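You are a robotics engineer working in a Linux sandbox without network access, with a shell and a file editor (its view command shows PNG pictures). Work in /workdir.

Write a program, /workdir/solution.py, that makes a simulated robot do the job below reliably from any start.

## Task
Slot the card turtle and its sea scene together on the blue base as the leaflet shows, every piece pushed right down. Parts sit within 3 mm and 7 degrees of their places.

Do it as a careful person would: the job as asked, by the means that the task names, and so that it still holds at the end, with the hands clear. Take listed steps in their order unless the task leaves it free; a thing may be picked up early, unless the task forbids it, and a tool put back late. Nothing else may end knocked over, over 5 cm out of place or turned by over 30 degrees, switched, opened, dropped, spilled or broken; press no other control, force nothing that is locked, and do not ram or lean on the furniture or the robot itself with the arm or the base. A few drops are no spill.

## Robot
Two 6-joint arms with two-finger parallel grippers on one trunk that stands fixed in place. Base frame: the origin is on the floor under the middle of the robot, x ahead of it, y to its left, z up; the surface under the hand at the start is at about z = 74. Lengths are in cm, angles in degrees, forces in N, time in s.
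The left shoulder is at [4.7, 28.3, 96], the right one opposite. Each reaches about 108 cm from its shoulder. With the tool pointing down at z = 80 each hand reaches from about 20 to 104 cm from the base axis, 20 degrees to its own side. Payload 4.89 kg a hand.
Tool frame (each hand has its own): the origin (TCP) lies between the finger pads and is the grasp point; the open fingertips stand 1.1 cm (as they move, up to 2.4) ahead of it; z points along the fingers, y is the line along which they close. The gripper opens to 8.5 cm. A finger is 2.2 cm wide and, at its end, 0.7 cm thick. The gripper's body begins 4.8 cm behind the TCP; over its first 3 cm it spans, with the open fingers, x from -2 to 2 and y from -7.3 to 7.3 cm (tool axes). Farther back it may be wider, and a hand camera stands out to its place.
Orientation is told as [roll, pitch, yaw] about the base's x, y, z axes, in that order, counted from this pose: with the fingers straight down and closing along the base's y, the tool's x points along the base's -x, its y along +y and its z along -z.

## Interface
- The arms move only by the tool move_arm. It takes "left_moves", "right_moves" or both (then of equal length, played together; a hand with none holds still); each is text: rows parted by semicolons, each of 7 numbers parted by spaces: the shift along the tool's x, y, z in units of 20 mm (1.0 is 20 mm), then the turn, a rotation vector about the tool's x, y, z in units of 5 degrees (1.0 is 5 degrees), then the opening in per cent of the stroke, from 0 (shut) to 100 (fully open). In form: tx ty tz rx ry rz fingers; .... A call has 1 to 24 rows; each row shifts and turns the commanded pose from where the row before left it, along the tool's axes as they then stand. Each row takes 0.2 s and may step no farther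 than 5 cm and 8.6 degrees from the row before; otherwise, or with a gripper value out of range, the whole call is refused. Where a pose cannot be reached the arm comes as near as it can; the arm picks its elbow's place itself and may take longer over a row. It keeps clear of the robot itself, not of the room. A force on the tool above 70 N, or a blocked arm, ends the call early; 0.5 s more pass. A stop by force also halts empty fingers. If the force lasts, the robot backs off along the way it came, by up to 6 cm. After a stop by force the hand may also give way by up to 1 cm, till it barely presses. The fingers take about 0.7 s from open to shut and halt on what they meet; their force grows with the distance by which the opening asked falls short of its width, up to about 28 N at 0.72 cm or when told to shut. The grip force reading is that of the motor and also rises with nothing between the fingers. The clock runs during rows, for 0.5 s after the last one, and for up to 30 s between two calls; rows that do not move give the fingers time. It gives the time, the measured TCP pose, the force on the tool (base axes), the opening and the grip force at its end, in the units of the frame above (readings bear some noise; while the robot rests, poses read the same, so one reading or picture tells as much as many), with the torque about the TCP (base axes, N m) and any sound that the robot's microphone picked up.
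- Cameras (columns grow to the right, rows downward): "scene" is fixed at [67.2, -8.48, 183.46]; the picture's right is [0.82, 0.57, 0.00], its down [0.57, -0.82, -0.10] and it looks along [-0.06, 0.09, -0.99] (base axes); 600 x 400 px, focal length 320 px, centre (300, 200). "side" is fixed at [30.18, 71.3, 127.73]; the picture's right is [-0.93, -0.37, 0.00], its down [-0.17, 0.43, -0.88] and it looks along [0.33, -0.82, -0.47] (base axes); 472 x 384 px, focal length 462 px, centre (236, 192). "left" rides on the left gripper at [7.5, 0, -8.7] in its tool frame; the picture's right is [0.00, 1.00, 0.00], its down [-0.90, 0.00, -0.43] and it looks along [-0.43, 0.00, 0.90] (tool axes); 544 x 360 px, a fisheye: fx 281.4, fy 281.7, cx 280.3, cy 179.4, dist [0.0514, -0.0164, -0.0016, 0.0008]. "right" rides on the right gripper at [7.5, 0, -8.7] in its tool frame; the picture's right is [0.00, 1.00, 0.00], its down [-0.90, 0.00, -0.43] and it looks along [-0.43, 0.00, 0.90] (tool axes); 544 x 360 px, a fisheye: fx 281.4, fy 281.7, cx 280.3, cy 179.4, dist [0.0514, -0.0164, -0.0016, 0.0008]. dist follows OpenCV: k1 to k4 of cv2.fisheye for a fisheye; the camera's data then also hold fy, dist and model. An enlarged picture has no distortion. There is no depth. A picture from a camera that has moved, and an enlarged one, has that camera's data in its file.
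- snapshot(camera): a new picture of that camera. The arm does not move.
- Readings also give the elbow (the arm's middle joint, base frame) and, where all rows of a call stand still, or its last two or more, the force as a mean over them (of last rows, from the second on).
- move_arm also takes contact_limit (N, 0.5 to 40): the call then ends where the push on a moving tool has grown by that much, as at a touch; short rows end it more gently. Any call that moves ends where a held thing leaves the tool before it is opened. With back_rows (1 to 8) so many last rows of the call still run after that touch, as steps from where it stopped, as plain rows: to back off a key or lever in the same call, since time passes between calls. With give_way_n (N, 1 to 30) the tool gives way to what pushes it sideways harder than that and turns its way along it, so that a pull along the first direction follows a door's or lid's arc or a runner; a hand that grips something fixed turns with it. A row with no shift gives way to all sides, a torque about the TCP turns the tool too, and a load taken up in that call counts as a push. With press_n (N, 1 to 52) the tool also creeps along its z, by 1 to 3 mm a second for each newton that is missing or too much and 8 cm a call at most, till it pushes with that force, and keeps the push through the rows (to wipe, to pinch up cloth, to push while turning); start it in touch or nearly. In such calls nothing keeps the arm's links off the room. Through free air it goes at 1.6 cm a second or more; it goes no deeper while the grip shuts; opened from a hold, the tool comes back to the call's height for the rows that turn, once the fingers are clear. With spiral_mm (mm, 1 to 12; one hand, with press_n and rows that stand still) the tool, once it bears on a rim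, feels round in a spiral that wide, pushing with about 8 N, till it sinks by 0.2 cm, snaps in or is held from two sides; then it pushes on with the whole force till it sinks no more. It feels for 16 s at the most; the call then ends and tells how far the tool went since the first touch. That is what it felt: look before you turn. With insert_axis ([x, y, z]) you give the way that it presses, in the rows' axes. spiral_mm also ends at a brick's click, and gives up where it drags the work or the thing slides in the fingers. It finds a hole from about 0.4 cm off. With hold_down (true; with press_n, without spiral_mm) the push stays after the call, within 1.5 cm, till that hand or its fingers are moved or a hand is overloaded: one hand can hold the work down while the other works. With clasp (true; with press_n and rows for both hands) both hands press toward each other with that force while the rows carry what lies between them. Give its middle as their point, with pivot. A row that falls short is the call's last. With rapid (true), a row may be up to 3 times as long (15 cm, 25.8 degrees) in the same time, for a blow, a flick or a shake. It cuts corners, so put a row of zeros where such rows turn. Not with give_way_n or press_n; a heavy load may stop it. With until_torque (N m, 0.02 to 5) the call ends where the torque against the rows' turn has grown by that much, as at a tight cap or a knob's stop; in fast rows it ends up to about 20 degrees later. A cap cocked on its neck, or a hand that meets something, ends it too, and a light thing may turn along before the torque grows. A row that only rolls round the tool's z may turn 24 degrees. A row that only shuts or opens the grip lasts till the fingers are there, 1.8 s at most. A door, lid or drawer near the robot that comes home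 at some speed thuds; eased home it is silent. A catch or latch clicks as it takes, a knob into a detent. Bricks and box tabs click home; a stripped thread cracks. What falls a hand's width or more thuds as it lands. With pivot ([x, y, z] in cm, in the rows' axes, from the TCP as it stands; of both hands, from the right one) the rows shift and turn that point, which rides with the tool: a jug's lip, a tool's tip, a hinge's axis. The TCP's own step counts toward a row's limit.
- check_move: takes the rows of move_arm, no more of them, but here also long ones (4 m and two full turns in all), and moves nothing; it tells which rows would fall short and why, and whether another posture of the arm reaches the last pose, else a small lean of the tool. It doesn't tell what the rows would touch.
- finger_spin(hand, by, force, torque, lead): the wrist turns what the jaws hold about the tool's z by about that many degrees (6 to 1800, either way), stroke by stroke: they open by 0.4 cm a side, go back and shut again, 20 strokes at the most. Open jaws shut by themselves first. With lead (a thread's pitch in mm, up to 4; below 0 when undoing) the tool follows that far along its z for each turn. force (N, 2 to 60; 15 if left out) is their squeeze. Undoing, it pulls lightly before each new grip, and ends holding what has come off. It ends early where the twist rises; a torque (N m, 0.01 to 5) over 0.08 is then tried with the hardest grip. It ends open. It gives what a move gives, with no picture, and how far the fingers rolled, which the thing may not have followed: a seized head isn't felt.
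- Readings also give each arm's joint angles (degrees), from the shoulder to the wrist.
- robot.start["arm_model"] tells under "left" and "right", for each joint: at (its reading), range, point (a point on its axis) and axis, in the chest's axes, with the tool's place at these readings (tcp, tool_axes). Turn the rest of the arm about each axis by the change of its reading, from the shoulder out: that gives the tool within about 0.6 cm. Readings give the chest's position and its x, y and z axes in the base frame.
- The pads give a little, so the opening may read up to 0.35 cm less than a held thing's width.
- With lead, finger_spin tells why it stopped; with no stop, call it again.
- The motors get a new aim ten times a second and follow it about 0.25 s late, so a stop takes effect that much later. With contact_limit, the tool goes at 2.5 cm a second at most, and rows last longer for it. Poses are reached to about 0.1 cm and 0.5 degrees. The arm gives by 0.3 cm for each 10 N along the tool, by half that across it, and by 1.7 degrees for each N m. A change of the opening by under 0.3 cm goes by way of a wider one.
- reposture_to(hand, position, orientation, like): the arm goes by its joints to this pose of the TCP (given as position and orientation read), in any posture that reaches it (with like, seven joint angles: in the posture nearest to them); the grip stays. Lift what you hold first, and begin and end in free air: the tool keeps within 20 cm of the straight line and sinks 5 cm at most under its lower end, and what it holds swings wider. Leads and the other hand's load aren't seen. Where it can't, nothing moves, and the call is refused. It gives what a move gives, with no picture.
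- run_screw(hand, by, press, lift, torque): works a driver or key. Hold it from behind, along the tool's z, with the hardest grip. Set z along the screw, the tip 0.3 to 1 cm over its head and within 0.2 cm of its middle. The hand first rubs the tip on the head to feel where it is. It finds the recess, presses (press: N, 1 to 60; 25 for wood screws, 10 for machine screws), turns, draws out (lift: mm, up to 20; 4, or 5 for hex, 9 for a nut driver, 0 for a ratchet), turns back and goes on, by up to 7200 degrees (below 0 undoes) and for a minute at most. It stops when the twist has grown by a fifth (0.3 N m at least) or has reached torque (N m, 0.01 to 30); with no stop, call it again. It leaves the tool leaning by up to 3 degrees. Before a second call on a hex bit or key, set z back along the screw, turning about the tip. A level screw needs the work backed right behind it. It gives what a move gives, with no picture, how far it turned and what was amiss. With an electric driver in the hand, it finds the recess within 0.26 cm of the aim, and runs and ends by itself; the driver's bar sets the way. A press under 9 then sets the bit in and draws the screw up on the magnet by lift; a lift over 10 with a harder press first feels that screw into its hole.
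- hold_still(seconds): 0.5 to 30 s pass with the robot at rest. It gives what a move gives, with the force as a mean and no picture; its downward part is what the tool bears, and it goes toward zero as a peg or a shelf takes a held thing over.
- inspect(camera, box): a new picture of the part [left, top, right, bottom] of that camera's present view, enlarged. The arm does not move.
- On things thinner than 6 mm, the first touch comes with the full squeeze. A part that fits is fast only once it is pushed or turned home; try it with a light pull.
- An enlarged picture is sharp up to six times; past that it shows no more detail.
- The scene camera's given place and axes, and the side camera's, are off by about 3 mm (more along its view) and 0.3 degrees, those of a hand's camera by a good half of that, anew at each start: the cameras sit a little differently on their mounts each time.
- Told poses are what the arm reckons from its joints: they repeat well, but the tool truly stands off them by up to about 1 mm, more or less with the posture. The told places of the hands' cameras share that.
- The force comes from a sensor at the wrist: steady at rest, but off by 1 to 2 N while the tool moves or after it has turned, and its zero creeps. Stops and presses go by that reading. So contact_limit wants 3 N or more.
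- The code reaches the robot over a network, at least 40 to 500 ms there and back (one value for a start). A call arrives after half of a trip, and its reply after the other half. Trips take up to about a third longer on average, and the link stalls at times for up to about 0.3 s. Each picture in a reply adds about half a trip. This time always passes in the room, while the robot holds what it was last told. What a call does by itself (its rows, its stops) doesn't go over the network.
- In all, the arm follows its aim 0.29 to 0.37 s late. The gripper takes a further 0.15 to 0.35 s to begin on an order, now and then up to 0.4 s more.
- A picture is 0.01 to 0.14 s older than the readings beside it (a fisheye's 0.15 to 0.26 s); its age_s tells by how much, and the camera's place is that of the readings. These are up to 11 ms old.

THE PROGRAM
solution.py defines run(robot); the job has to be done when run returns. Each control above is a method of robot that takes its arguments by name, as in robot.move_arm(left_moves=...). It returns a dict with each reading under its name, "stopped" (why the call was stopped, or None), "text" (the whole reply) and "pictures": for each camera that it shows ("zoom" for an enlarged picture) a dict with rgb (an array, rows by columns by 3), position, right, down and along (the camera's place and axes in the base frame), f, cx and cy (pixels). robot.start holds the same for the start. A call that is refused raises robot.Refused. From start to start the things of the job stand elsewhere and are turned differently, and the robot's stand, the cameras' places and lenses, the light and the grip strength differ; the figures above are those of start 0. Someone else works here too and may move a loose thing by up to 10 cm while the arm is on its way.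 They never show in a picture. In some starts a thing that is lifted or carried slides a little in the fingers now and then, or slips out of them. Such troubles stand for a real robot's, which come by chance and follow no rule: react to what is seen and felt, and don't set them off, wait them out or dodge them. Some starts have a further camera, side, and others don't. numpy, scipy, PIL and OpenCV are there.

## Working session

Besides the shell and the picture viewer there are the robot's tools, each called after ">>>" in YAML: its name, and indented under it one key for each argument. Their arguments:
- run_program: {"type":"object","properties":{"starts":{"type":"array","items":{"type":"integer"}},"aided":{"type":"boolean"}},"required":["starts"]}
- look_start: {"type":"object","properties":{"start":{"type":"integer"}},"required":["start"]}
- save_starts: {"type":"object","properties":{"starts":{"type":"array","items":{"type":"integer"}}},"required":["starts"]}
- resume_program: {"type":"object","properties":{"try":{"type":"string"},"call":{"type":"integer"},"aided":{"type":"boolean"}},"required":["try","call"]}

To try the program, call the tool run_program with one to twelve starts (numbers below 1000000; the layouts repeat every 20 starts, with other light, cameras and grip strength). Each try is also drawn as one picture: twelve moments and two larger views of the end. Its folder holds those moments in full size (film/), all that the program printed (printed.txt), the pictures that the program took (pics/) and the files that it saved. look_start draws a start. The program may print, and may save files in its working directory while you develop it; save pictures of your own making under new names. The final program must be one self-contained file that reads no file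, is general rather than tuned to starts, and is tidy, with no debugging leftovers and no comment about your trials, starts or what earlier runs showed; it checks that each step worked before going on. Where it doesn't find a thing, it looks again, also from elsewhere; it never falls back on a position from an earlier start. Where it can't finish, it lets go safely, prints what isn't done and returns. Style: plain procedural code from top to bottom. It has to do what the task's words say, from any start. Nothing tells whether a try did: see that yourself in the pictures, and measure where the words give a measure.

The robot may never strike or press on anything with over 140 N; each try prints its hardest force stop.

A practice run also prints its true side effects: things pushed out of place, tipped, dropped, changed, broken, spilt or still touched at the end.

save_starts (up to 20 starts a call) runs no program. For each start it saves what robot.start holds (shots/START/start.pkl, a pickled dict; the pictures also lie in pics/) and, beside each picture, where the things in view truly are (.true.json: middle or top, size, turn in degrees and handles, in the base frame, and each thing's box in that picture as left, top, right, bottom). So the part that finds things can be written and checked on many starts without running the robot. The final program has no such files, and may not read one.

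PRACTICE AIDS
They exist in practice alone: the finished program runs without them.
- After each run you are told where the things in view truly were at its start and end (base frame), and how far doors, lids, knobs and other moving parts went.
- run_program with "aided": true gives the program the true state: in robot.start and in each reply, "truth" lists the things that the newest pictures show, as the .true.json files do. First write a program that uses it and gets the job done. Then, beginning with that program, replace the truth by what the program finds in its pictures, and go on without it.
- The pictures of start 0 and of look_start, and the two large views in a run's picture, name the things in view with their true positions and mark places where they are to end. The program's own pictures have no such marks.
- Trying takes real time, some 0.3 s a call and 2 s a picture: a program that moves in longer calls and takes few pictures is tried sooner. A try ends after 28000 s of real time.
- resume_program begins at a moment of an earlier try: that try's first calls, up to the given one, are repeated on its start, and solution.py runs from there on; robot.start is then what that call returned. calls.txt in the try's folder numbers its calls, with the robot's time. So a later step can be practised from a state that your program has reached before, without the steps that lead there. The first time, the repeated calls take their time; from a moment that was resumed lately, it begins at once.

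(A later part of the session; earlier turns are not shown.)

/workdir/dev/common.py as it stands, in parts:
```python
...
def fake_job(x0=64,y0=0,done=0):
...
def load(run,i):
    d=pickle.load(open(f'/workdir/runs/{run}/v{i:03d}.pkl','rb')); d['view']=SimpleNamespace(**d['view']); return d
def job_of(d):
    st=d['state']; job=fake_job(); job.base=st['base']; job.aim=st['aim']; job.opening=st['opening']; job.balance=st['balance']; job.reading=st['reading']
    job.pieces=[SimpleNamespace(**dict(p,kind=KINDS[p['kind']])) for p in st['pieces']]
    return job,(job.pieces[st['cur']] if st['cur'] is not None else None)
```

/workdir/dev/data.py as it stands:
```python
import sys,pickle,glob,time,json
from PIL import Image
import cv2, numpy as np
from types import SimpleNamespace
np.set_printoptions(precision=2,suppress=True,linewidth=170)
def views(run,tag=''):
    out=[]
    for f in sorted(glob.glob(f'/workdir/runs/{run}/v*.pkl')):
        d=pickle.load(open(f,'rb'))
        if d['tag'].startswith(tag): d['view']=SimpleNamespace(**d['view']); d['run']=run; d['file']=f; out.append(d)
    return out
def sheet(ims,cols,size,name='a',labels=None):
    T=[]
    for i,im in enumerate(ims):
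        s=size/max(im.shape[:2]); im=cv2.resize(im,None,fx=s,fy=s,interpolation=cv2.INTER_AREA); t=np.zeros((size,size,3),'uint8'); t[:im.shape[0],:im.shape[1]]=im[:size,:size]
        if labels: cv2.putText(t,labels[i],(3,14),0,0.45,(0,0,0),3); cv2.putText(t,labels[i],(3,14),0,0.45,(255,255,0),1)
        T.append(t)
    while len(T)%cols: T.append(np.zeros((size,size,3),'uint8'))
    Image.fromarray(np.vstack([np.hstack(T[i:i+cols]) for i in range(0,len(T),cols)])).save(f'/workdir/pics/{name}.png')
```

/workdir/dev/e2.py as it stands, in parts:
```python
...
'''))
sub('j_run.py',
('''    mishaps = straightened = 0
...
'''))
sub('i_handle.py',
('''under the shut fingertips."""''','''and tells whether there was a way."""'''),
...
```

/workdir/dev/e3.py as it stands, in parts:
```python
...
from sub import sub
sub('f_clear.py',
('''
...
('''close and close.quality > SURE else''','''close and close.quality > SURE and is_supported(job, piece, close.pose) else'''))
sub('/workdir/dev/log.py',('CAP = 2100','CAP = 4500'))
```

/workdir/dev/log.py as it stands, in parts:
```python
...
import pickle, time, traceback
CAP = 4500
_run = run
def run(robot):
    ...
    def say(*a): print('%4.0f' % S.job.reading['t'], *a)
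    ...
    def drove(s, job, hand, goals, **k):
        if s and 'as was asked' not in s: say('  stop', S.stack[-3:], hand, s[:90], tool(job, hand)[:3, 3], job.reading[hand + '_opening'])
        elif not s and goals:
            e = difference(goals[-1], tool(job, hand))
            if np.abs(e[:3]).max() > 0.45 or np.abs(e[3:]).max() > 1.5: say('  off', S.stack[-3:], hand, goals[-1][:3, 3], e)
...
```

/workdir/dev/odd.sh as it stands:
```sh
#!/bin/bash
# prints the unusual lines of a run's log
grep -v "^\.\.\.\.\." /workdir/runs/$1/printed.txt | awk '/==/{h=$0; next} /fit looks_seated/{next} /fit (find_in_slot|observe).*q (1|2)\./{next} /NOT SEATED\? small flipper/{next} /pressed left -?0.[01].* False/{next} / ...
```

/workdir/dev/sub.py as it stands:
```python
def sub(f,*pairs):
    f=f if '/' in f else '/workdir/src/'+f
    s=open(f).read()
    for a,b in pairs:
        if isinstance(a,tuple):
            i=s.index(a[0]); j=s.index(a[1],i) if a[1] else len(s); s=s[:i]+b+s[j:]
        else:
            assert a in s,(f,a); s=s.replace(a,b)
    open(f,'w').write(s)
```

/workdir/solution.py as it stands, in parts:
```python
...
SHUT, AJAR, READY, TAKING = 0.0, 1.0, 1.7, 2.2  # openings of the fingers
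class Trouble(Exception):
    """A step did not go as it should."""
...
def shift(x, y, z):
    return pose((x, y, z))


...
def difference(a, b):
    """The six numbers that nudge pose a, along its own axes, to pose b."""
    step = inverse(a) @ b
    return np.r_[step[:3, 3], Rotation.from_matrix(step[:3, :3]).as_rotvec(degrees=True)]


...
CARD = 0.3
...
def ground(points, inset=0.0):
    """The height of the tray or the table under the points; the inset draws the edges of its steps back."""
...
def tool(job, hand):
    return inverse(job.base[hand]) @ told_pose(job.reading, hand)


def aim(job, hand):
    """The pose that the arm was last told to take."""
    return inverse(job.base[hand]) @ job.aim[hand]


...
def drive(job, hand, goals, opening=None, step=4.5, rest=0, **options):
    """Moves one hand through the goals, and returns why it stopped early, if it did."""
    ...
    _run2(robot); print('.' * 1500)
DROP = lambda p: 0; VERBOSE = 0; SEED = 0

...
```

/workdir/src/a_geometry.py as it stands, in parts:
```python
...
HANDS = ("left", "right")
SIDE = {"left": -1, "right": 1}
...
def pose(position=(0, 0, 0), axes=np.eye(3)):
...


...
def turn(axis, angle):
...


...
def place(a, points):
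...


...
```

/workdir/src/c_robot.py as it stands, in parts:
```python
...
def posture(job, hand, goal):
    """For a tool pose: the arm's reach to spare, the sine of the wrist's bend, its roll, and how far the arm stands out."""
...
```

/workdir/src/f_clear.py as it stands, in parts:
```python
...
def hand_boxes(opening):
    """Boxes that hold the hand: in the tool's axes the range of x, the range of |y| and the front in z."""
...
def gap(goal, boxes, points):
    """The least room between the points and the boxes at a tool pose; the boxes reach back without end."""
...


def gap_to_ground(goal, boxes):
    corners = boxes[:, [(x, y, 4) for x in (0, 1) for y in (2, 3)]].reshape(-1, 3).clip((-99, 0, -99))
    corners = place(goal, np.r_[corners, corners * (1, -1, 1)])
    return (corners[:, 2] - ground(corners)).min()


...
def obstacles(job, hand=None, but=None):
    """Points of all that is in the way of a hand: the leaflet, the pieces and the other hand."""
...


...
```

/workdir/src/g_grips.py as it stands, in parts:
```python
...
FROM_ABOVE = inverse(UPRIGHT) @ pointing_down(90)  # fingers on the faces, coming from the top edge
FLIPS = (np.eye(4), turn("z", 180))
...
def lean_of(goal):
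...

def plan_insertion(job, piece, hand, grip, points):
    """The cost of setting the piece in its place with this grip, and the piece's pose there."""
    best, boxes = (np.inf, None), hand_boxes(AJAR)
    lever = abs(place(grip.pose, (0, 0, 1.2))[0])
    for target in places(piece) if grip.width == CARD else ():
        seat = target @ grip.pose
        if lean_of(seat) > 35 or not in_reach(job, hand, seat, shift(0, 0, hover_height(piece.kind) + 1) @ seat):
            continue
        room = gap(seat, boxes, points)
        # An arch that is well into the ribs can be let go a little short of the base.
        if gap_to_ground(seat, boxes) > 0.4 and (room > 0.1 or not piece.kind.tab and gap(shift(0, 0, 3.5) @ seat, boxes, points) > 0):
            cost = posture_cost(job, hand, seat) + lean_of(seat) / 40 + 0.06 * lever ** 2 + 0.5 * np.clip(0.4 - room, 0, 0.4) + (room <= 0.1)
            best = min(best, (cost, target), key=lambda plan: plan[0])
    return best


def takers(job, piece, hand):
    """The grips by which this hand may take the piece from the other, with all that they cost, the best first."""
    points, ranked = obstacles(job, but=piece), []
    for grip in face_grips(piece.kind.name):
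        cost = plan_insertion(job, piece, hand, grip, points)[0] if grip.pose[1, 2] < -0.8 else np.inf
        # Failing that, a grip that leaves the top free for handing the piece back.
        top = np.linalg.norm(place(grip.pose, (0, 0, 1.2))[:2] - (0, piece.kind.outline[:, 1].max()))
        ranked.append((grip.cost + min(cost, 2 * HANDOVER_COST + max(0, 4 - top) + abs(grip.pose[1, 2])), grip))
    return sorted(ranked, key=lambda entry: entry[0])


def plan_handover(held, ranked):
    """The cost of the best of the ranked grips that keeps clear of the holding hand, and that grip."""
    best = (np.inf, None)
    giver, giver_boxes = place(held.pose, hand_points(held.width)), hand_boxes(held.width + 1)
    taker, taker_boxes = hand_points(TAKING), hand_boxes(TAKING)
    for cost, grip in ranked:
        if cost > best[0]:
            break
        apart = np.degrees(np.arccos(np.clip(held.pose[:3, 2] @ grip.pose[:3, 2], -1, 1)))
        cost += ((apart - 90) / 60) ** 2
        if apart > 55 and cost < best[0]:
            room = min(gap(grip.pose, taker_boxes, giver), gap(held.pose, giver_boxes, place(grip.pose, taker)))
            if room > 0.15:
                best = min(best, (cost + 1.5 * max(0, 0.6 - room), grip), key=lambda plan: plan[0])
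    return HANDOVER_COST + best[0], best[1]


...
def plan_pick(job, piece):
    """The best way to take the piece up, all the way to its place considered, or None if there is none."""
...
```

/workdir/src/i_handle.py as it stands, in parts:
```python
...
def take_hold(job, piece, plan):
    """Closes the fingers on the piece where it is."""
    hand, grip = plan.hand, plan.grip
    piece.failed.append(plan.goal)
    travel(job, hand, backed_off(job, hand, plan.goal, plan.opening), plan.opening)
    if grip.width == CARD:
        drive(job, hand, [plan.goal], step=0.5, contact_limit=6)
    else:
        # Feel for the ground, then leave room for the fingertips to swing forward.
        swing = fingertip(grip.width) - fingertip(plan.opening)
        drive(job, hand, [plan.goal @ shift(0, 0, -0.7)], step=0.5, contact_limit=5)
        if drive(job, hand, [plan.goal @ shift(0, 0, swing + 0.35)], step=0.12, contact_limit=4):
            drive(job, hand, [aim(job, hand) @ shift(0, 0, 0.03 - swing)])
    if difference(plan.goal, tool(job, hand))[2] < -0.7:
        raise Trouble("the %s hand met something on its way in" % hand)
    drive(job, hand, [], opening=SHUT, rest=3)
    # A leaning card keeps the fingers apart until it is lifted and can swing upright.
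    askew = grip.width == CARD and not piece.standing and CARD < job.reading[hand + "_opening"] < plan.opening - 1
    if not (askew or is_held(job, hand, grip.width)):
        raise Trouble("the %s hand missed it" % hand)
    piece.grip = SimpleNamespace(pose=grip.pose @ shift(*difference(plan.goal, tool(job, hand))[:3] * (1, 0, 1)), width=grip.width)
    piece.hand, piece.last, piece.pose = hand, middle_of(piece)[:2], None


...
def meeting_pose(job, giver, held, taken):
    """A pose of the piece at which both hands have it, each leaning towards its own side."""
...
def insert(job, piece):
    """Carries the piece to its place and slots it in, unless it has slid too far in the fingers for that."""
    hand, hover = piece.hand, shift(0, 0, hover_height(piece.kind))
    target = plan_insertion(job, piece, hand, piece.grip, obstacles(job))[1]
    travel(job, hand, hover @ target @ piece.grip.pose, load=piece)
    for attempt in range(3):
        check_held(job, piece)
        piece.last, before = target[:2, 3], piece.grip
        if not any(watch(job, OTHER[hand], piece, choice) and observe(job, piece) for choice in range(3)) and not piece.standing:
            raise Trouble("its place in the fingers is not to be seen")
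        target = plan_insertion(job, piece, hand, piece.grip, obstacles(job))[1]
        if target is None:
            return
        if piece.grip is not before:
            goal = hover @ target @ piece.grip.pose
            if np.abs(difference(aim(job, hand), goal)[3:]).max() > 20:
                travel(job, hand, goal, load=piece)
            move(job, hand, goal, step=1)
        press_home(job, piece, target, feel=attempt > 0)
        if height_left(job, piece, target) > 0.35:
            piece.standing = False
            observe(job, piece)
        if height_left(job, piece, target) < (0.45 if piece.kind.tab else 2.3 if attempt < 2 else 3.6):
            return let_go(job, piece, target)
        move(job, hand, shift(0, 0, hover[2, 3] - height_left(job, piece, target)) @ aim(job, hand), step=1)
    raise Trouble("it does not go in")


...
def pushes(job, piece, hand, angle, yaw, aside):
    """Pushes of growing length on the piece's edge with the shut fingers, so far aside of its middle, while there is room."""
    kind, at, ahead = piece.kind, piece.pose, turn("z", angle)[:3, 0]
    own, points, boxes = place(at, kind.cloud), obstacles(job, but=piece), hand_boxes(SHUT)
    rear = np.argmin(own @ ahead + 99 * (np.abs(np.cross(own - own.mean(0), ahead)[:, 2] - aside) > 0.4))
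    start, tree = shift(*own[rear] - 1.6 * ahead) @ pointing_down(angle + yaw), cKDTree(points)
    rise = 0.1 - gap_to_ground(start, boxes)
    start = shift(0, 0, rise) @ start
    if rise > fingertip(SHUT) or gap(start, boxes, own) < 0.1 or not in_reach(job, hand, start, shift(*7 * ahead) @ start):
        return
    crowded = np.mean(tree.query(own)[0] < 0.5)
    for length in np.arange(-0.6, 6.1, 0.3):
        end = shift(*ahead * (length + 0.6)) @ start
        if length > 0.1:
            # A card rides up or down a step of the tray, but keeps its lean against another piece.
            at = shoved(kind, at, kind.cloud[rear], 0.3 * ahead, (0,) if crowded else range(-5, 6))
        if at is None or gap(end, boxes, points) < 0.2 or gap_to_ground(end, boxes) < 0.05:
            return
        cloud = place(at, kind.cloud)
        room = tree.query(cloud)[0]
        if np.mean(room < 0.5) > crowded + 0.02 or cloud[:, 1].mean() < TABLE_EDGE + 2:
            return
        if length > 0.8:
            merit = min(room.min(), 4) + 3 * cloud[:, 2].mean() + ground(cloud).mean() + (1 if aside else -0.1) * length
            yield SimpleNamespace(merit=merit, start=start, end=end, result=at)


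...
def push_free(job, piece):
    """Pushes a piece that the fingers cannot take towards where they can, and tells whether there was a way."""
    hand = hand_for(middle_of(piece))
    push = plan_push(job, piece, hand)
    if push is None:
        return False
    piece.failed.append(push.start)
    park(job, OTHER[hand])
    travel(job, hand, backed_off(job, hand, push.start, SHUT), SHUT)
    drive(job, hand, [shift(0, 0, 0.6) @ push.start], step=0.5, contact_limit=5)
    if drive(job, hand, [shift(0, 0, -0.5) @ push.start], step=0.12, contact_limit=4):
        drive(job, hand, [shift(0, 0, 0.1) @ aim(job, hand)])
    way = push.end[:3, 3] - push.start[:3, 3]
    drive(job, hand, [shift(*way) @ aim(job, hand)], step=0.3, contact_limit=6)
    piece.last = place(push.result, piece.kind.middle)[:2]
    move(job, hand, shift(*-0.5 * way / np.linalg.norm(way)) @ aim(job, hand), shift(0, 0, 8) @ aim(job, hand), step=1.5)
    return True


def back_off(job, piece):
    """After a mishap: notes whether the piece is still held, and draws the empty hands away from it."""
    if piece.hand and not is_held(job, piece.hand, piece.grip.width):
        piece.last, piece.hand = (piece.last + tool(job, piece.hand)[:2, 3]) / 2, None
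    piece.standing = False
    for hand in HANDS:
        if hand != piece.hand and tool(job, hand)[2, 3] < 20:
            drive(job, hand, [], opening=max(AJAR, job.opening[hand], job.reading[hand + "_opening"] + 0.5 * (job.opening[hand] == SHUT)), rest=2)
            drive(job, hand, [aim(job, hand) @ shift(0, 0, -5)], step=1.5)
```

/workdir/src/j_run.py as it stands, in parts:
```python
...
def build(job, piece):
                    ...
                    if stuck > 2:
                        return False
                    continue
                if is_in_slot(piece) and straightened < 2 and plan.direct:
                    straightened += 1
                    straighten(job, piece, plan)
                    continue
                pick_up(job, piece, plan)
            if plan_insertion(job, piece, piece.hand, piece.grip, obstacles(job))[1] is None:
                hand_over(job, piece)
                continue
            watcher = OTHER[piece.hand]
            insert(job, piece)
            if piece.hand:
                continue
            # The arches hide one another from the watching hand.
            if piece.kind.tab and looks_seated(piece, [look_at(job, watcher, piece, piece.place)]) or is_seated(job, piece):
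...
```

```bash
cd /workdir; dev/odd.sh 021_start21 230 | uniq -c | head -24; awk '$2>=1230' runs/021_start21/calls.txt | head -5
```

```text
      1 1234 == small arch [-5.4 0. ] v0 real 0
      1 1255 search [-32.17 -17.89 1. ] v2 q 0.70 s 0.50 mid [-32.16 -15.87 -1.55] u[-1. 0. 0.] n[0 -0.34 0.94] [[-32.02, -16.18, -1.53]), 103)]
      1 1287 search [-32.16 -15.87 -1.55] v6 q 1.94 s 1.51 mid [-32.2 -16.08 -1.58] u[-1. 0. 0.] n[ 0. -0.24 0.97] [[-32.02, -16.18, -1.53]), 103)]
      1 1287 plan None
      1 1287 push_free
      1 1287 push [-26.48, -14.96, 0.99]), array([-31.7 , -16.36, 0.99]), array([-36.83, -17.34, -1.75]), array([ 0. , -0.15, 0.99]))
      1 1333 search [-36.83 -17.34 1. ] v9 q 0.71 s 0.56 mid [-35.92 -18.04 -2.03] u[ 0.93 0.36 0 ] n[0 0 -1.] [[-35.72, -18.18, -1.83]), 100)]
      1 1365 search [-35.92 -18.04 -2.03] v13 q 2.16 s 1.79 mid [-35.9 -18.11 -1.87] u[-0.94 -0.34 -0.06] n[-0.01 -0.17 0.99] [[-35.72, -18.18, -1.83]), 100)]
      1 1365 plan left cost 4.84 width 5.8 depth 0.17 lean 10 tip [-0.86 2.35 -0.54] ax [ 0. 0. -1.] open 7.2
      1 1384 stop ['build', 'pick_up', 'take_hold'] left stopped in row 1 (left hand): the force on the tool passed its limit at 70 N (the readings [-35.26 -17.73 0.69] 0.0
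      1 small arch: the left hand missed it
      1 1409 search [-35.9 -18.11 1. ] v16 q 0.75 s 0.59 mid [-35.77 -18.15 -1.95] u[-0.9 -0.44 0 ] n[0. 0. 1.] [[-35.62, -18.28, -1.83]), 99)]
      1 1442 search [-35.77 -18.15 -1.95] v20 q 2.20 s 1.80 mid [-35.8 -18.21 -1.9 ] u[0.92 0.39 0.07] n[ 0.01 0.16 -0.99] [[-35.62, -18.28, -1.83]), 99)]
      1 1442 plan left cost 4.97 width 5.6 depth 0.20 lean 9 tip [1.26 2.28 0.54] ax [0. 0. 1.] open 7.0
      1 small arch: the left hand missed it
      1 1469 off ['build', 'back_off'] left [-34.9 -18.47 5.62] [ 0.03 0.09 0.68 -0.39 -0.38 -0.05]
      1 1492 search [-35.8 -18.21 1. ] v23 q 0.73 s 0.60 mid [-35.54 -18.5 -1.94] u[-0.89 -0.45 -0.09] n[-0.02 -0.15 0.99] [[-35.42, -18.48, -1.93]), 99)]
      1 1525 search [-35.54 -18.5 -1.94] v27 q 2.23 s 1.84 mid [-35.59 -18.44 -1.91] u[-0.89 -0.44 -0.07] n[0 -0.16 0.99] [[-35.42, -18.48, -1.93]), 99)]
      1 1525 plan left cost 5.19 width 5.4 depth 0.18 lean 9 tip [-1.65 2.46 -0.46] ax [ 0. 0. -1.] open 6.8
      1 small arch: the left hand missed it
      1 1548 off ['build', 'back_off'] left [-34.3 -18.47 5.61] [ 0.06 -0.19 0.52 0.4 -0.1 -0.01]
      1 1569 search [-35.59 -18.44 1. ] v30 q 0.69 s 0.56 mid [-35.12 -18.86 -2.04] u[0.85 0.53 0. ] n[ 0. 0. -1.] [[-34.92, -18.98, -2.03]), 99)]
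      1 1602 search [-35.12 -18.86 -2.04] v34 q 2.24 s 1.77 mid [-35.15 -18.92 -1.98] u[0.88 0.48 0.07] n[ 0. 0.15 -0.99] [[-34.92, -18.98, -2.03]), 99)]
      1 1602 plan left cost 4.73 width 5.2 depth 0.30 lean 8 tip [2.05 2.4 0.57] ax [0. 0. 1.] open 6.6
524 1230.1 s move_arm
525 1232.0 s move_arm
526 1233.6 s move_arm
527 1234.0 s inspect
528 1239.1 s move_arm
```

```bash
cd /workdir && awk '$2>=822 && $2<=856' runs/020_start21/calls.txt | tr '\n' ';'; echo; awk '$2>=900 && $2<=930' runs/020_start21/calls.txt | tr '\n' ';'; echo;  awk '$2>=1066 && $2<=1092' runs/020_start21/calls.txt | tr '\n' ';'; echo; awk '$2>=1364 && $2<=1392' runs/021_start21/calls.txt | tr '\n' ';'; grep -c . runs/021_start21/printed.txt; dev/odd.sh 021_start21 200 | sed -n '25,34p'
```

```text
363 823.1 s move_arm;364 823.5 s inspect;365 834.9 s move_arm;366 837.3 s move_arm;367 839.0 s move_arm;368 840.6 s move_arm;369 843.6 s move_arm;370 845.0 s move_arm;371 847.3 s move_arm;372 849.8 s move_arm;373 853.4 s move_arm;374 855.0 s move_arm;375 855.5 s inspect;
393 900.8 s move_arm;394 901.3 s inspect;395 912.4 s move_arm;396 914.0 s move_arm;397 915.7 s move_arm;398 918.6 s move_arm;399 919.8 s move_arm;400 922.5 s move_arm;401 925.0 s move_arm;402 927.0 s move_arm;403 928.7 s move_arm;404 929.1 s inspect;
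455 1066.0 s move_arm;456 1067.6 s move_arm;457 1068.1 s inspect;458 1076.8 s move_arm;459 1078.5 s move_arm;460 1080.1 s move_arm;461 1083.5 s move_arm;462 1085.8 s move_arm;463 1088.7 s move_arm;464 1091.3 s move_arm;
578 1365.3 s move_arm;579 1365.8 s inspect;580 1373.5 s move_arm;581 1375.2 s move_arm;582 1376.8 s move_arm;583 1380.1 s move_arm;584 1381.3 s move_arm;585 1384.3 s move_arm;586 1386.5 s move_arm;587 1388.4 s move_arm;588 1391.0 s move_arm;55
small arch: the left hand missed it
1628 off ['build', 'back_off'] left [-33.68 -18.52 5.63] [0.05 0.3 0.64 0.45 0.13 0.09]
1648 search [-35.15 -18.92 1. ] v37 q -0.00 s -0.00 mid [-51.85 -21.71 9.54] u[ 0.52 -0.66 0.55] n[-0.72 -0.68 -0.14] []
1672 search [-29 0 1] v40 q -0.00 s -0.00 mid [-13.38 14.14 8.4 ] u[-0.06 0.4 -0.91] n[ 0.8 -0.53 -0.29] []
1701 search [0 0 1] v43 q 0.05 s 0.01 mid [-3.31 0.69 1.96] u[-0.03 1. -0.04] n[0.98 0.04 0.19] [[-2.62, 0.02, 3.16]), 0)]
1725 search [29 0 1] v46 q 0.00 s 0.00 mid [45.38 -9.39 14.38] u[ 0.5 -0.29 0.82] n[-0.7 -0.69 0.19] []
1754 search [-29 14 1] v49 q -0.00 s -0.00 mid [-24.42 -3.14 10.7 ] u[ 0.51 0.32 -0.8 ] n[ 0.38 -0.91 -0.13] []
1783 search [ 0 14 1] v52 q 0.00 s 0.00 mid [-18.55 1.92 7.06] u[-0.87 0.12 0.47] n[-0.02 0.95 -0.3 ] []
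1806 search [29 14 1] v55 q 0.00 s 0.00 mid [16.73 28.2 13.74] u[ 0.53 0.08 -0.84] n[-0.07 1. 0.05] []
1833 search [-29 -14 1] v58 q 0.01 s 0.00 mid [-47.75 -22.12 10.76] u[-0.52 -0.07 0.85] n[ 0.62 -0.72 0.32] []
```

```bash
cd /workdir && cat > /tmp/e.py <<'EOF'
exec(open('/workdir/dev/sub.py').read())
sub('f_clear.py', ('(corners[:, 2] - ground(corners)).min()', '(corners[:, 2] - ground(corners, -0.2)).min()'))
sub('i_handle.py',
 (('        if drive(job, hand, [plan.goal @ shift(0, 0, swing + 0.35)]', '    # A leaning card keeps'), '''        felt = drive(job, hand, [plan.goal @ shift(0, 0, swing + 0.6)], step=0.12, contact_limit=4)
        drive(job, hand, [aim(job, hand) @ shift(0, 0, 0.03 - swing) if felt else plan.goal])
    if difference(plan.goal, tool(job, hand))[2] < (-0.7 if grip.width == CARD else -0.45):
        raise Trouble("the %s hand met something on its way in" % hand)
    drive(job, hand, [], opening=max(SHUT, grip.width - 1.3), rest=3)
'''),
 ('        drive(job, hand, [shift(0, 0, 0.1) @ aim(job, hand)])\n    way', '        drive(job, hand, [shift(0, 0, 0.04) @ aim(job, hand)])\n    way'),
 ('TABLE_EDGE + 2:', 'TABLE_EDGE + 2.3:'),
 ('''            drive(job, hand, [], opening=max(AJAR, job.opening[hand], job.reading[hand + "_opening"] + 0.5 * (job.opening[hand] == SHUT)), rest=2)
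''', '''            squeezing = job.reading[hand + "_opening"] > job.opening[hand] + 0.15
            drive(job, hand, [], opening=max(AJAR, job.reading[hand + "_opening"] + 0.7 * squeezing), rest=2)
'''))
sub('/workdir/dev/log.py', ("        if s and 'as was asked' not in s:", "        if S.stack and S.stack[-1] == 'push_free' or VERBOSE and 'take_hold' in S.stack[-1:]: say('   drv', tool(job, hand)[:3, 3], job.reading[hand + '_wrist_force'], job.reading[hand + '_opening'], (s or '')[:50])\n        if s and 'as was asked' not in s:"))
EOF
python /tmp/e.py; sed -i 's/^CAP = 4500/CAP = 700/' dev/log.py; python dev/resume.py 'piece.done = build(job, piece)' 0 016_start21:64 016_start28:82 016_start23:35; sed -i 's/^CAP = 700/CAP = 4500/' dev/log.py; sed -i 's/VERBOSE = 0/VERBOSE = 1/' solution.py
```

```text
016_start21 ['342', '771.3', 's', 'inspect'] build hunt search_around 770.9
016_start28 ['417', '807.7', 's', 'inspect'] build hunt search_around 807.6
016_start23 ['154', '291.9', 's', 'inspect'] build hunt search_around 291.9
```

>>> resume_program:
  try: "016_start21"
  call: 342
  aided: true

```text
start 21: the program ran to its end; ended at 1098 s after 127 calls; force stops 0; side effects: none; picture: runs/022_start21/film.png
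truly, at the start (base frame, cm): long shell rib middle [70.6, 34.9, 79.2], turned -90.0 degrees; short shell rib middle [59.0, 34.7, 78.9], turned -90.0 degrees; short shell rib middle [59.0, -30.7, 78.9], turned -90.0 degrees; large shell arch middle [64.8, 34.7, 78.7], turned -90.0 degrees; medium shell arch middle [53.2, 35.3, 78.5], turned -90.0 degrees; medium shell arch middle [53.2, -30.3, 78.5], turned -90.0 degrees; small shell arch middle [47.4, 34.3, 78.0], turned -90.0 degrees; small shell arch middle [47.4, -29.9, 78.0], turned -90.0 degrees; turtle head middle [64.8, 23.7, 78.9], turned -90.0 degrees; turtle tail middle [47.4, -21.3, 77.4], turned -90.0 degrees; large flipper middle [53.2, 24.0, 77.6], turned -90.0 degrees; large flipper middle [64.8, -23.5, 77.6], turned -90.0 degrees; small flipper middle [47.4, 25.3, 77.2], turned -90.0 degrees; small flipper middle [53.2, -20.0, 77.2], turned -90.0 degrees; seaweed frond middle [70.6, 21.7, 80.7], turned -90.0 degrees; seaweed frond middle [70.6, -20.3, 80.7], turned -90.0 degrees
truly, at the end (base frame, cm): long shell rib middle [59.0, 2.1, 79.2], turned -89.0 degrees; short shell rib middle [62.0, 2.1, 78.9], turned -90.0 degrees; short shell rib middle [56.0, 2.1, 78.9], turned -90.0 degrees; large shell arch middle [59.0, 2.1, 79.7], turned 0.0 degrees; medium shell arch middle [59.0, 4.8, 79.5], turned -180.0 degrees; medium shell arch middle [59.0, -0.6, 79.5], turned -180.0 degrees; small shell arch middle [58.9, 7.5, 79.0], turned -180.0 degrees; small shell arch middle [47.4, -29.9, 78.0], turned -90.0 degrees; turtle head middle [64.8, 23.7, 78.9], turned -90.0 degrees; turtle tail middle [47.4, -21.3, 77.4], turned -90.0 degrees; large flipper middle [53.2, 24.0, 77.6], turned -90.0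 degrees; large flipper middle [64.8, -23.5, 77.6], turned -90.0 degrees; small flipper middle [47.4, 25.3, 77.2], turned -90.0 degrees; small flipper middle [53.2, -20.0, 77.2], turned -90.0 degrees; seaweed frond middle [70.6, 21.7, 80.7], turned -90.0 degrees; seaweed frond middle [70.6, -20.3, 80.7], turned -90.0 degrees
2,   0.04]), 90)]
 992   plan left cost 4.52 width 5.2 depth 0.15 lean 0 tip [-2.25  2.37 -0.4 ] ax [ 0.  0. -1.] open 6.6
1005    drv [-29.02   5.5    2.73] [0.5, 0.2, -0.8] 6.6 
1008    drv [-29.01   5.56   1.57] [-0.1, -0.6, 1.3] 6.6 stopped in row 12 (left hand): the force on the to
1010    drv [-29.04   5.55   1.92] [-0.6, -0.5, 0.0] 6.6 
1012    drv [-29.04   5.56   1.95] [-0.8, -0.1, 2.9] 5.12 
1012   took [ 0.    0.04  0.09 -0.07  0.09  0.05] 5.12 [-0.8, -0.1, 2.9]
1015   meet [-23.83   3.9    6.13] lean 45 taker tip [ 1.5   3.01 -0.  ] [ 0. -1. -0.]
1039   handed over
1055   fit observe small arch [ 0.19  0.01  0.    0.    0.   -1.66] q 1.33 s 0.96 v21
1065   pressed left -0.16 False [ 0.03  0.06  0.16  0.18 -0.04 -0.09]
1082   fit looks_seated small arch [-0.03 -0.17  0.    0.29  0.    0.  ] q 1.42 s 0.82 v22
Not in place: small arch, head, tail, large flipper, small flipper, large flipper, small flipper, sign, seaweed, seaweed, coral, starfish, fish
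real 387.46501183509827
............................................................................................................................................................................................................................................................................................................................................................................................................................................................................................................................................................................................................................................................................................................................................................................................................................................................................................................................................................................................................................................................................................................................................................................................................................................................................................................................................................................................................................................................................................................................................................
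```

```bash
cd /workdir && dev/odd.sh 022_start21 170 | uniq -c | head -24
```

```text
      1  771 == small arch [-5.4 0. ] v0 real 0
      1  792 search [-31.49 -11.52 1. ] v2 q 0.88 s 0.66 mid [-32.07 -14.51 -0.74] u[-1. 0.03 0.01] n[-0.01 -0.64 0.77] [[-31.92, -14.58, -0.63]), 125)]
      1  824 search [-32.07 -14.51 -0.74] v6 q 1.88 s 1.45 mid [-32.08 -14.53 -0.65] u[-1. 0.03 0.02] n[0 -0.57 0.82] [[-31.92, -14.58, -0.63]), 125)]
      1  824 plan None
      1  824 push_free
      1  824 push [-31.87, -18.33, 0.19]), array([-31.87, -16.23, 0.19]), array([-32.08, -13.4 , 0.03]), array([0 , -0.73, 0.68]))
      1  839 drv [-31.86 -18.34 0.77] [-0.3, 0.4, -0.1] 0.0 
      1  842 drv [-31.87 -18.31 -0.06] [0.9, -0.2, -0.4] 0.0 stopped in row 9 (left hand): the force on the too
      1  843 drv [-31.87 -18.31 -0.06] [0.6, -0.1, -0.4] 0.0 
      1  846 drv [-31.89 -16.46 -0.03] [-1.3, 0.2, -0.5] 0.0 stopped in row 7 (left hand): the force on the too
      1  848 drv [-31.88 -16.51 8. ] [-0.3, -0.5, -0.5] 0.0 
      1  866 search [-32.08 -13.4 1. ] v9 q 0.73 s 0.17 mid [-32.15 -14.9 0.45] u[ 1. 0.01 -0.02] n[-0.01 1. -0.01] [[-32.02, -14.98, 0.37]), 175)]
      1  897 search [-32.15 -14.9 0.45] v13 q 1.43 s 0.42 mid [-32.17 -14.91 0.37] u[-1. 0 -0.] n[ 0. -1. 0.09] [[-32.02, -14.98, 0.37]), 175)]
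      1  897 plan left cost 5.13 width 0.3 depth 2.90 lean 30 tip [-0.75 1.7 0 ] ax [ 0.5 0.87 0 ] open 2.0
      1  917 drv [-30.27 -14.72 3.41] [-0.1, -0.2, -0.1] 2.04 
      1  919 drv [-30.32 -14.68 3.44] [-1.6, 0.4, -0.2] 0.32 
      1  919 took [ 0.08 -0.03 -0.05 0.4 -0.08 0.15] 0.32 [-1.6, 0.4, -0.2]
      2 small arch: the hands cannot meet
      1  922 put_down
      1  957 search [-29.77 2.75 1. ] v16 q 0.96 s 0.83 mid [-31.3 5.31 0.05] u[ 1. -0.06 0. ] n[ 0. 0. -1.] [[-31.12, 5.22, 0.04]), 90)]
      1  992 search [-31.3 5.31 0.05] v20 q 1.95 s 1.68 mid [-31.3 5.33 0.09] u[-1. 0.06 0. ] n[0 0. 1.] [[-31.12, 5.22, 0.04]), 90)]
      1  992 plan left cost 4.52 width 5.2 depth 0.15 lean 0 tip [-2.25 2.37 -0.4 ] ax [ 0. 0. -1.] open 6.6
      1 1005 drv [-29.02 5.5 2.73] [0.5, 0.2, -0.8] 6.6 
      1 1008 drv [-29.01 5.56 1.57] [-0.1, -0.6, 1.3] 6.6 stopped in row 12 (left hand): the force on the to
```

```bash
cd /workdir && cat > /tmp/t.py <<'EOF'
exec(open('/workdir/dev/common.py').read())
job,p=job_of(load('022_start21',13))
u,n=np.array((-1,0,0.)),np.array((0,-1,.09)); T=pose((0,0,0),Rotation.from_matrix(np.c_[u,np.cross(n,u),n]).as_matrix()); p.pose=shift(-32.17,-14.91,.37)@T@shift(*-p.kind.middle); p.failed=[]
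r=plan_pick(job,p); print(r.hand,r.cost,r.goal.round(2),r.grip.pose.round(2)); p.pose=None
c,g=plan_handover(r.grip,takers(job,p,'right')); print(c,g.pose.round(2))
held,taken,giver=r.grip.pose,g.pose,'left'
across, up = held[:3, 2] - taken[:3, 2], 0.05 * held[:3, 0] - held[:3, 2] - taken[:3, 2]
axes = Rotation.align_vectors([(-SIDE[giver], 0, 0), (0, 0, 1)], [across, up], weights=(np.inf, 1))[0].as_matrix()
card = pose(axes=axes) @ shift(*-place(taken, (0, 0, 1.4)))
for x in (-30,-24,-17,-11,0,11):
  at=shift(x,-3,18)@card
  print(x,[(lean_of(at@q).round(),{k:round(float(v),1) for k,v in vars(posture(job,h,at@q@shift(0,0,b))).items()}) for h,q in (('left',held),('right',taken)) for b in (0,-8)])
EOF
python /tmp/t.py
```

```text
left 5.133788544720223 [[ -0.87  -0.    -0.5  -30.27]
 [  0.04   1.    -0.08 -14.64]
 [  0.5   -0.09  -0.86   3.35]
 [  0.     0.     0.     1.  ]] [[ 0.87  0.    0.5  -1.9 ]
 [-0.5  -0.    0.87 -0.29]
 [ 0.   -1.   -0.    0.  ]
 [ 0.    0.    0.    1.  ]]
4.254603285806835 [[ 1.    0.    0.    1.5 ]
 [ 0.   -0.   -1.    5.41]
 [ 0.    1.   -0.    0.  ]
 [ 0.    0.    0.    1.  ]]
-30 [(np.float64(75.0), {'spare': 31.8, 'bend': 0.6, 'out': 67.0, 'roll': 159.5}), (np.float64(75.0), {'spare': 27.5, 'bend': 0.7, 'out': 73.7, 'roll': 163.6}), (np.float64(75.0), {'spare': 16.9, 'bend': 0.6, 'out': 8.3, 'roll': -21.3}), (np.float64(75.0), {'spare': 23.0, 'bend': 0.5, 'out': 16.6, 'roll': -26.0})]
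-24 [(np.float64(75.0), {'spare': 34.2, 'bend': 0.5, 'out': 61.8, 'roll': 154.9}), (np.float64(75.0), {'spare': 30.4, 'bend': 0.6, 'out': 68.5, 'roll': 160.6}), (np.float64(75.0), {'spare': 21.6, 'bend': 0.5, 'out': 14.8, 'roll': -24.8}), (np.float64(75.0), {'spare': 27.4, 'bend': 0.5, 'out': 23.0, 'roll': -31.5})]
-17 [(np.float64(75.0), {'spare': 36.6, 'bend': 0.4, 'out': 55.7, 'roll': 146.8}), (np.float64(75.0), {'spare': 33.2, 'bend': 0.5, 'out': 62.4, 'roll': 155.6}), (np.float64(75.0), {'spare': 26.8, 'bend': 0.5, 'out': 22.2, 'roll': -30.7}), (np.float64(75.0), {'spare': 32.5, 'bend': 0.4, 'out': 30.3, 'roll': -41.3})]
-11 [(np.float64(75.0), {'spare': 38.5, 'bend': 0.4, 'out': 50.5, 'roll': 135.6}), (np.float64(75.0), {'spare': 35.3, 'bend': 0.5, 'out': 57.2, 'roll': 149.2}), (np.float64(75.0), {'spare': 31.2, 'bend': 0.4, 'out': 28.5, 'roll': -38.4}), (np.float64(75.0), {'spare': 36.8, 'bend': 0.3, 'out': 36.1, 'roll': -54.9})]
0 [(np.float64(75.0), {'spare': 41.2, 'bend': 0.3, 'out': 41.5, 'roll': 97.7}), (np.float64(75.0), {'spare': 38.9, 'bend': 0.3, 'out': 47.7, 'roll': 126.9}), (np.float64(75.0), {'spare': 38.9, 'bend': 0.3, 'out': 39.1, 'roll': -65.3}), (np.float64(75.0), {'spare': 41.3, 'bend': 0.3, 'out': 45.5, 'roll': -97.6})]
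11 [(np.float64(75.0), {'spare': 36.8, 'bend': 0.3, 'out': 32.1, 'roll': 55.1}), (np.float64(75.0), {'spare': 40.5, 'bend': 0.3, 'out': 38.8, 'roll': 83.3}), (np.float64(75.0), {'spare': 41.3, 'bend': 0.3, 'out': 48.1, 'roll': -111.4}), (np.float64(75.0), {'spare': 38.5, 'bend': 0.4, 'out': 54.6, 'roll': -135.6})]
```

```bash
cd /workdir && cat > /tmp/t.py <<'EOF'
exec(open('/workdir/dev/common.py').read())
for b in [(64,0),(74,2),(54,7),(69,-8),(54,-8),(74,8)]:
  job=fake_job(*b,done=6); out=[]
  for apart in (60,90,105,120,135,150):
    s=''
    for giver in HANDS:
      for f1 in FLIPS:
        for f2 in FLIPS:
          taken=shift(0,5.4,0)@FROM_ABOVE@f1; held=shift(0,2.7,0)@turn('z',apart)@shift(0,2.7,0)@FROM_ABOVE@f2
          try: meeting_pose(job,giver,held,taken); s+='+'
          except Trouble: s+='-'
    out.append('%d %s'%(apart,s))
  print(b,out,flush=True)
EOF
python /tmp/t.py
```

```text
(64, 0) ['60 ++++++++', '90 ++++++++', '105 ++++++++', '120 ++++++++', '135 ++++++++', '150 ++++++++']
(74, 2) ['60 ++++++++', '90 ++++++++', '105 ++++++++', '120 ++++++++', '135 ++++++++', '150 ++++----']
(54, 7) ['60 ++++++++', '90 ++++++++', '105 ++++++++', '120 ++++++++', '135 ++++++++', '150 ++--++++']
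(69, -8) ['60 ++++++++', '90 ++++++++', '105 ++++++++', '120 ++++++++', '135 ++++++++', '150 ++++++--']
(54, -8) ['60 ++++++++', '90 ++++++++', '105 ++++++++', '120 ++++++++', '135 ++++++++', '150 ++++++--']
(74, 8) ['60 ++++++++', '90 ++++++++', '105 ++++++++', '120 ++++++++', '135 ++++++++', '150 ++++----']
```

```bash
cd /workdir && sed -i 's/if apart > 55 and cost < best\[0\]:/if 55 < apart < 137 and cost < best[0]:/' src/g_grips.py && grep -A12 "== large flipper \[-4.6 -7.3" runs/016_start28/printed.txt | cut -c1-200; cat > /tmp/t.py <<'EOF'
exec(open('/workdir/dev/common.py').read())
for i in range(112,117):
    d=load('016_start28',i); job,p=job_of(d); print(i,d['tag'],p.hand,p.grip and p.grip.pose.round(2)[:3])
job,p=job_of(load('016_start28',112)); r=plan_pick(job,p); print(r.hand,r.cost,r.direct,r.grip.depth,r.grip.pose.round(2))
pts=obstacles(job,but=p)
for dx in (-.2,-.1,0,.1,.2):
  for dz in (-.1,0,.1):
    g=SimpleNamespace(pose=r.grip.pose@shift(dx,0,dz),width=CARD); seat=p.place@g.pose
    print(dx,dz,'%.2f %.2f'%(gap(seat,hand_boxes(AJAR),pts),gap_to_ground(seat,hand_boxes(AJAR))),end=' | ')
  print()
EOF
python /tmp/t.py
```

```text
1177 == large flipper [-4.6 -7.3] v112 real 2476
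1200   meet [-21.09  -5.03  13.82] lean 53 taker tip [-2.35 -0.92 -0.  ] [-0.97  0.26 -0.  ]
1218   handed over
1223   meet [25.72 -6.02 10.78] lean 52 taker tip [ 0.    1.01 -0.  ] [ 0. -1. -0.]
1241   handed over
1249   fit observe large flipper [-0.21  0.    0.   -0.    0.    0.4 ] q 1.64 s 0.78 v113
1258 == small flipper [ 5.  -7.3] v115 real 2644
1294   fit looks_seated small flipper [-0.01 -0.07  0.   -2.56  0.   -1.41] q 2.54 s 1.51 v117
1294 == sign [ 0.  10.1] v118 real 2720
1314   DROP [32.98 10.18 13.13]
sign: dropped on purpose
1344   search [32.98 10.88  1.  ] v121 q 1.45 s 0.54 mid [32.99 11.56  5.02] at [32.99 11.54 -0.1 ] u[ 1.  0. -0.] n[ 0. -1.  0.] []
1373   search [32.99 11.56  5.02] v125 q 1.86 s 0.48 mid [32.98 11.54  5.05] at [32.98 11.53 -0.07] u[1. 0. 0.] n[ 0. -1.  0.] []
112 build find_in_slot None None
113 build insert observe left [[-1.   -0.    0.    0.  ]
 [-0.    0.   -1.    3.41]
 [ 0.   -1.   -0.    0.  ]]
114 build None [[-1.   -0.   -0.01  0.23]
 [ 0.01  0.   -1.    3.4 ]
 [ 0.   -1.   -0.    0.  ]]
115 build find_in_slot None None
116 build insert observe left [[-1.   -0.    0.    0.52]
 [-0.    0.   -1.    3.17]
 [ 0.   -1.   -0.    0.  ]]
left 0.31720509450045264 True 2.9 [[-1.   -0.    0.   -0.5 ]
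 [-0.    0.   -1.    2.91]
 [ 0.   -1.   -0.    0.  ]
 [ 0.    0.    0.    1.  ]]
-0.2 -0.1 0.17 0.59 | -0.2 0 0.11 0.49 | -0.2 0.1 0.01 0.39 | 
-0.1 -0.1 0.17 0.59 | -0.1 0 0.11 0.49 | -0.1 0.1 0.10 0.39 | 
0 -0.1 0.17 0.59 | 0 0 0.17 0.49 | 0 0.1 0.14 0.39 | 
0.1 -0.1 0.17 0.59 | 0.1 0 0.17 0.49 | 0.1 0.1 0.14 0.39 | 
0.2 -0.1 0.17 0.59 | 0.2 0 0.17 0.49 | 0.2 0.1 0.14 0.39 | 
```

```bash
cd /workdir && cat > /tmp/e.py <<'EOF'
exec(open('/workdir/dev/sub.py').read())
sub('g_grips.py',
 ('def plan_insertion(job, piece, hand, grip, points):', 'def plan_insertion(job, piece, hand, grip, points, slack=0.0):'),
 ('        room = gap(seat, boxes, points)\n', '        room, height = gap(seat, boxes, points) + slack, gap_to_ground(seat, boxes) + slack\n'),
 ('if gap_to_ground(seat, boxes) > 0.4 and (room', 'if height > 0.4 and (room'),
 ('def takers(job, piece, hand):', '''def target_for(job, piece):
    """The pose in which the held piece can be set in its place; None if the grip does not allow it."""
    return plan_insertion(job, piece, piece.hand, piece.grip, obstacles(job), slack=0.15)[1]


def takers(job, piece, hand):'''))
sub('i_handle.py', ('plan_insertion(job, piece, hand, piece.grip, obstacles(job))[1]', 'target_for(job, piece)'))
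sub('j_run.py', ('plan_insertion(job, piece, piece.hand, piece.grip, obstacles(job))[1]', 'target_for(job, piece)'))
EOF
python /tmp/e.py; sed -i 's/^CAP = 4500/CAP = 700/' dev/log.py; python dev/resume.py 'piece.done = build(job, piece)' 0 016_start28:82 016_start23:35; sed -i 's/^CAP = 700/CAP = 4500/' dev/log.py; sed -i 's/VERBOSE = 0/VERBOSE = 1/' solution.py
```

```text
016_start28 ['417', '807.7', 's', 'inspect'] build hunt search_around 807.6
016_start23 ['154', '291.9', 's', 'inspect'] build hunt search_around 291.9
```

>>> resume_program:
  try: "016_start23"
  call: 154
  aided: true

```text
start 23: the program ran to its end; ended at 393 s after 52 calls; force stops 0; side effects: none; picture: runs/023_start23/film.png
truly, at the start (base frame, cm): long shell rib middle [80.6, 39.9, 79.2], turned -90.0 degrees; short shell rib middle [69.0, 39.7, 78.9], turned -90.0 degrees; short shell rib middle [69.0, -25.7, 78.9], turned -90.0 degrees; large shell arch middle [74.8, 39.7, 78.7], turned -90.0 degrees; medium shell arch middle [63.2, 40.3, 78.5], turned -90.0 degrees; medium shell arch middle [63.2, -25.3, 78.5], turned -90.0 degrees; small shell arch middle [57.4, 39.3, 78.0], turned -90.0 degrees; small shell arch middle [57.4, -24.9, 78.0], turned -90.0 degrees; turtle head middle [74.8, 28.7, 78.9], turned -90.0 degrees; turtle tail middle [57.4, -16.3, 77.4], turned -90.0 degrees; large flipper middle [63.2, 29.0, 77.6], turned -90.0 degrees; large flipper middle [74.8, -18.5, 77.6], turned -90.0 degrees; small flipper middle [57.4, 30.3, 77.2], turned -90.0 degrees; small flipper middle [63.2, -15.0, 77.2], turned -90.0 degrees; seaweed frond middle [80.6, 26.7, 80.7], turned -90.0 degrees; seaweed frond middle [80.6, -15.3, 80.7], turned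 -90.0 degrees
truly, at the end (base frame, cm): long shell rib middle [69.0, 7.0, 79.2], turned -90.0 degrees; short shell rib middle [72.0, 7.0, 78.9], turned -90.0 degrees; short shell rib middle [69.0, -25.7, 78.9], turned -90.0 degrees; large shell arch middle [74.8, 39.7, 78.7], turned -90.0 degrees; medium shell arch middle [63.2, 40.3, 78.5], turned -90.0 degrees; medium shell arch middle [63.2, -25.3, 78.5], turned -90.0 degrees; small shell arch middle [57.4, 39.3, 78.0], turned -90.0 degrees; small shell arch middle [57.4, -24.9, 78.0], turned -90.0 degrees; turtle head middle [74.8, 28.7, 78.9], turned -90.0 degrees; turtle tail middle [57.4, -16.3, 77.4], turned -90.0 degrees; large flipper middle [63.2, 29.0, 77.6], turned -90.0 degrees; large flipper middle [74.8, -18.5, 77.6], turned -90.0 degrees; small flipper middle [57.4, 30.3, 77.2], turned -90.0 degrees; small flipper middle [63.2, -15.0, 77.2], turned -90.0 degrees; seaweed frond middle [80.6, 26.7, 80.7], turned -90.0 degrees; seaweed frond middle [80.6, -15.3, 80.7], turned -90.0 degrees
4 0.58 0.81] [(array([-32.77,  -2.77,   2.22]), 54)]
 341   search [-32.9   -2.75   2.28] v6 q 1.47 s 0.87 mid [-32.89  -2.77   2.28] at [-32.88  -0.37   0.6 ] u[ 1.   -0.02 -0.03] n[-0.04 -0.57 -0.82] [(array([-32.77,  -2.77,   2.22]), 54)]
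 341   plan left cost 5.80 width 0.3 depth 2.40 lean 19 tip [-7.5   2.71 -0.  ] ax [ 0. -1. -0.] open 3.8
 352    drv [-40.31  -3.62   4.36] [-0.2, 0.2, 0.2] 3.8 
 354    drv [-40.36  -3.43   4.72] [3.1, -0.7, 8.1] 0.68 
 354   took [ 0.01  0.29 -0.31 -0.83 -0.01 -0.11] 0.68 [3.1, -0.7, 8.1]
 367   fit observe long rib [0.44 0.55 0.   0.   0.   5.07] q 1.56 s 1.08 v7
 373   pressed left -0.02 False [-0.04  0.06  0.05  0.01 -0.25 -0.02]
 376   fit looks_seated long rib [ 0.06  0.    0.   -0.09  0.    0.24] q 1.70 s 1.02 v8
Not in place: short rib, large arch, medium arch, medium arch, small arch, small arch, head, tail, large flipper, small flipper, large flipper, small flipper, sign, seaweed, seaweed, coral, starfish, fish
real 154.11076855659485
............................................................................................................................................................................................................................................................................................................................................................................................................................................................................................................................................................................................................................................................................................................................................................................................................................................................................................................................................................................................................................................................................................................................................................................................................................................................................................................................................................................................................................................................................................................................................................
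```

>>> resume_program:
  try: "016_start28"
  call: 417
  aided: true

```text
start 28: the program ran to its end; ended at 999 s after 91 calls; force stops 0; side effects: none; picture: runs/024_start28/film.png
truly, at the start (base frame, cm): long shell rib middle [80.6, 34.9, 79.2], turned -90.0 degrees; short shell rib middle [69.0, 34.7, 78.9], turned -90.0 degrees; short shell rib middle [69.0, -30.7, 78.9], turned -90.0 degrees; large shell arch middle [74.8, 34.7, 78.7], turned -90.0 degrees; medium shell arch middle [63.2, 35.3, 78.5], turned -90.0 degrees; medium shell arch middle [63.2, -30.3, 78.5], turned -90.0 degrees; small shell arch middle [57.4, 34.3, 78.0], turned -90.0 degrees; small shell arch middle [57.4, -29.9, 78.0], turned -90.0 degrees; turtle head middle [74.8, 23.7, 78.9], turned -90.0 degrees; turtle tail middle [57.4, -21.3, 77.4], turned -90.0 degrees; large flipper middle [63.2, 24.0, 77.6], turned -90.0 degrees; large flipper middle [74.8, -23.5, 77.6], turned -90.0 degrees; small flipper middle [57.4, 25.3, 77.2], turned -90.0 degrees; small flipper middle [63.2, -20.0, 77.2], turned -90.0 degrees; seaweed frond middle [80.6, 21.7, 80.7], turned -90.0 degrees; seaweed frond middle [80.6, -20.3, 80.7], turned -90.0 degrees
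truly, at the end (base frame, cm): long shell rib middle [68.9, 2.0, 79.2], turned -90.0 degrees; short shell rib middle [72.0, 2.0, 78.9], turned -90.0 degrees; short shell rib middle [66.0, 2.0, 78.9], turned -90.0 degrees; large shell arch middle [69.0, 2.0, 79.7], turned 0.0 degrees; medium shell arch middle [69.0, 4.7, 79.5], turned -180.0 degrees; medium shell arch middle [68.9, -0.7, 79.5], turned 180.0 degrees; small shell arch middle [69.0, 7.4, 79.0], turned 180.0 degrees; small shell arch middle [68.9, -3.4, 79.0], turned -180.0 degrees; turtle head middle [74.7, 23.7, 78.9], turned -90.0 degrees; turtle tail middle [57.3, -21.4, 77.4], turned -91.0 degrees; large flipper middle [63.1, 24.0, 77.6], turned -90.0 degrees; large flipper middle [74.7, -23.5, 77.6], turned -90.0 degrees; small flipper middle [57.3, 25.3, 77.2], turned -90.0 degrees; small flipper middle [63.1, -20.0, 77.2], turned -91.0 degrees; seaweed frond middle [80.5, 21.7, 80.7], turned -90.0 degrees; seaweed frond middle [80.5, -20.3, 80.7], turned -90.0 degrees
n[-0.  0. -1.] [(array([25.29, -8.93,  0.17]), 90)]
 921   plan right cost 4.53 width 5.2 depth 0.15 lean 0 tip [2.25 2.37 0.4 ] ax [0. 0. 1.] open 6.6
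 930    drv [27.64 -8.6   2.73] [-0.1, -0.1, 0.4] 6.6 
 933    drv [27.64 -8.61  1.8 ] [-0.3, -0.1, 0.6] 6.6 stopped in row 11 (right hand): the force on the t
 934    drv [27.64 -8.62  2.09] [-0.3, -0.3, -0.7] 6.6 
 936    drv [27.66 -8.57  2.16] [1.6, 0.2, 2.1] 5.15 
 936   took [ 0.02 -0.08 -0.11 -0.11 -0.02 -0.12] 5.15 [1.6, 0.2, 2.1]
 938   meet [24.2  -1.9   6.24] lean 45 taker tip [-1.5   3.01 -0.  ] [ 0. -1. -0.]
 957   handed over
 964   fit observe small arch [-0.12 -0.2   0.    0.    0.   -1.95] q 1.20 s 0.86 v14
 975   pressed left -0.05 False [ 0.02 -0.02  0.05  0.3   0.14 -0.03]
 986   fit looks_seated small arch [-0.01 -0.13  0.   -0.84  0.   -0.03] q 1.60 s 0.93 v15
Not in place: head, tail, large flipper, small flipper, large flipper, small flipper, sign, seaweed, seaweed, coral, starfish, fish
real 274.46466159820557
............................................................................................................................................................................................................................................................................................................................................................................................................................................................................................................................................................................................................................................................................................................................................................................................................................................................................................................................................................................................................................................................................................................................................................................................................................................................................................................................................................................................................................................................................................................................................................
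```

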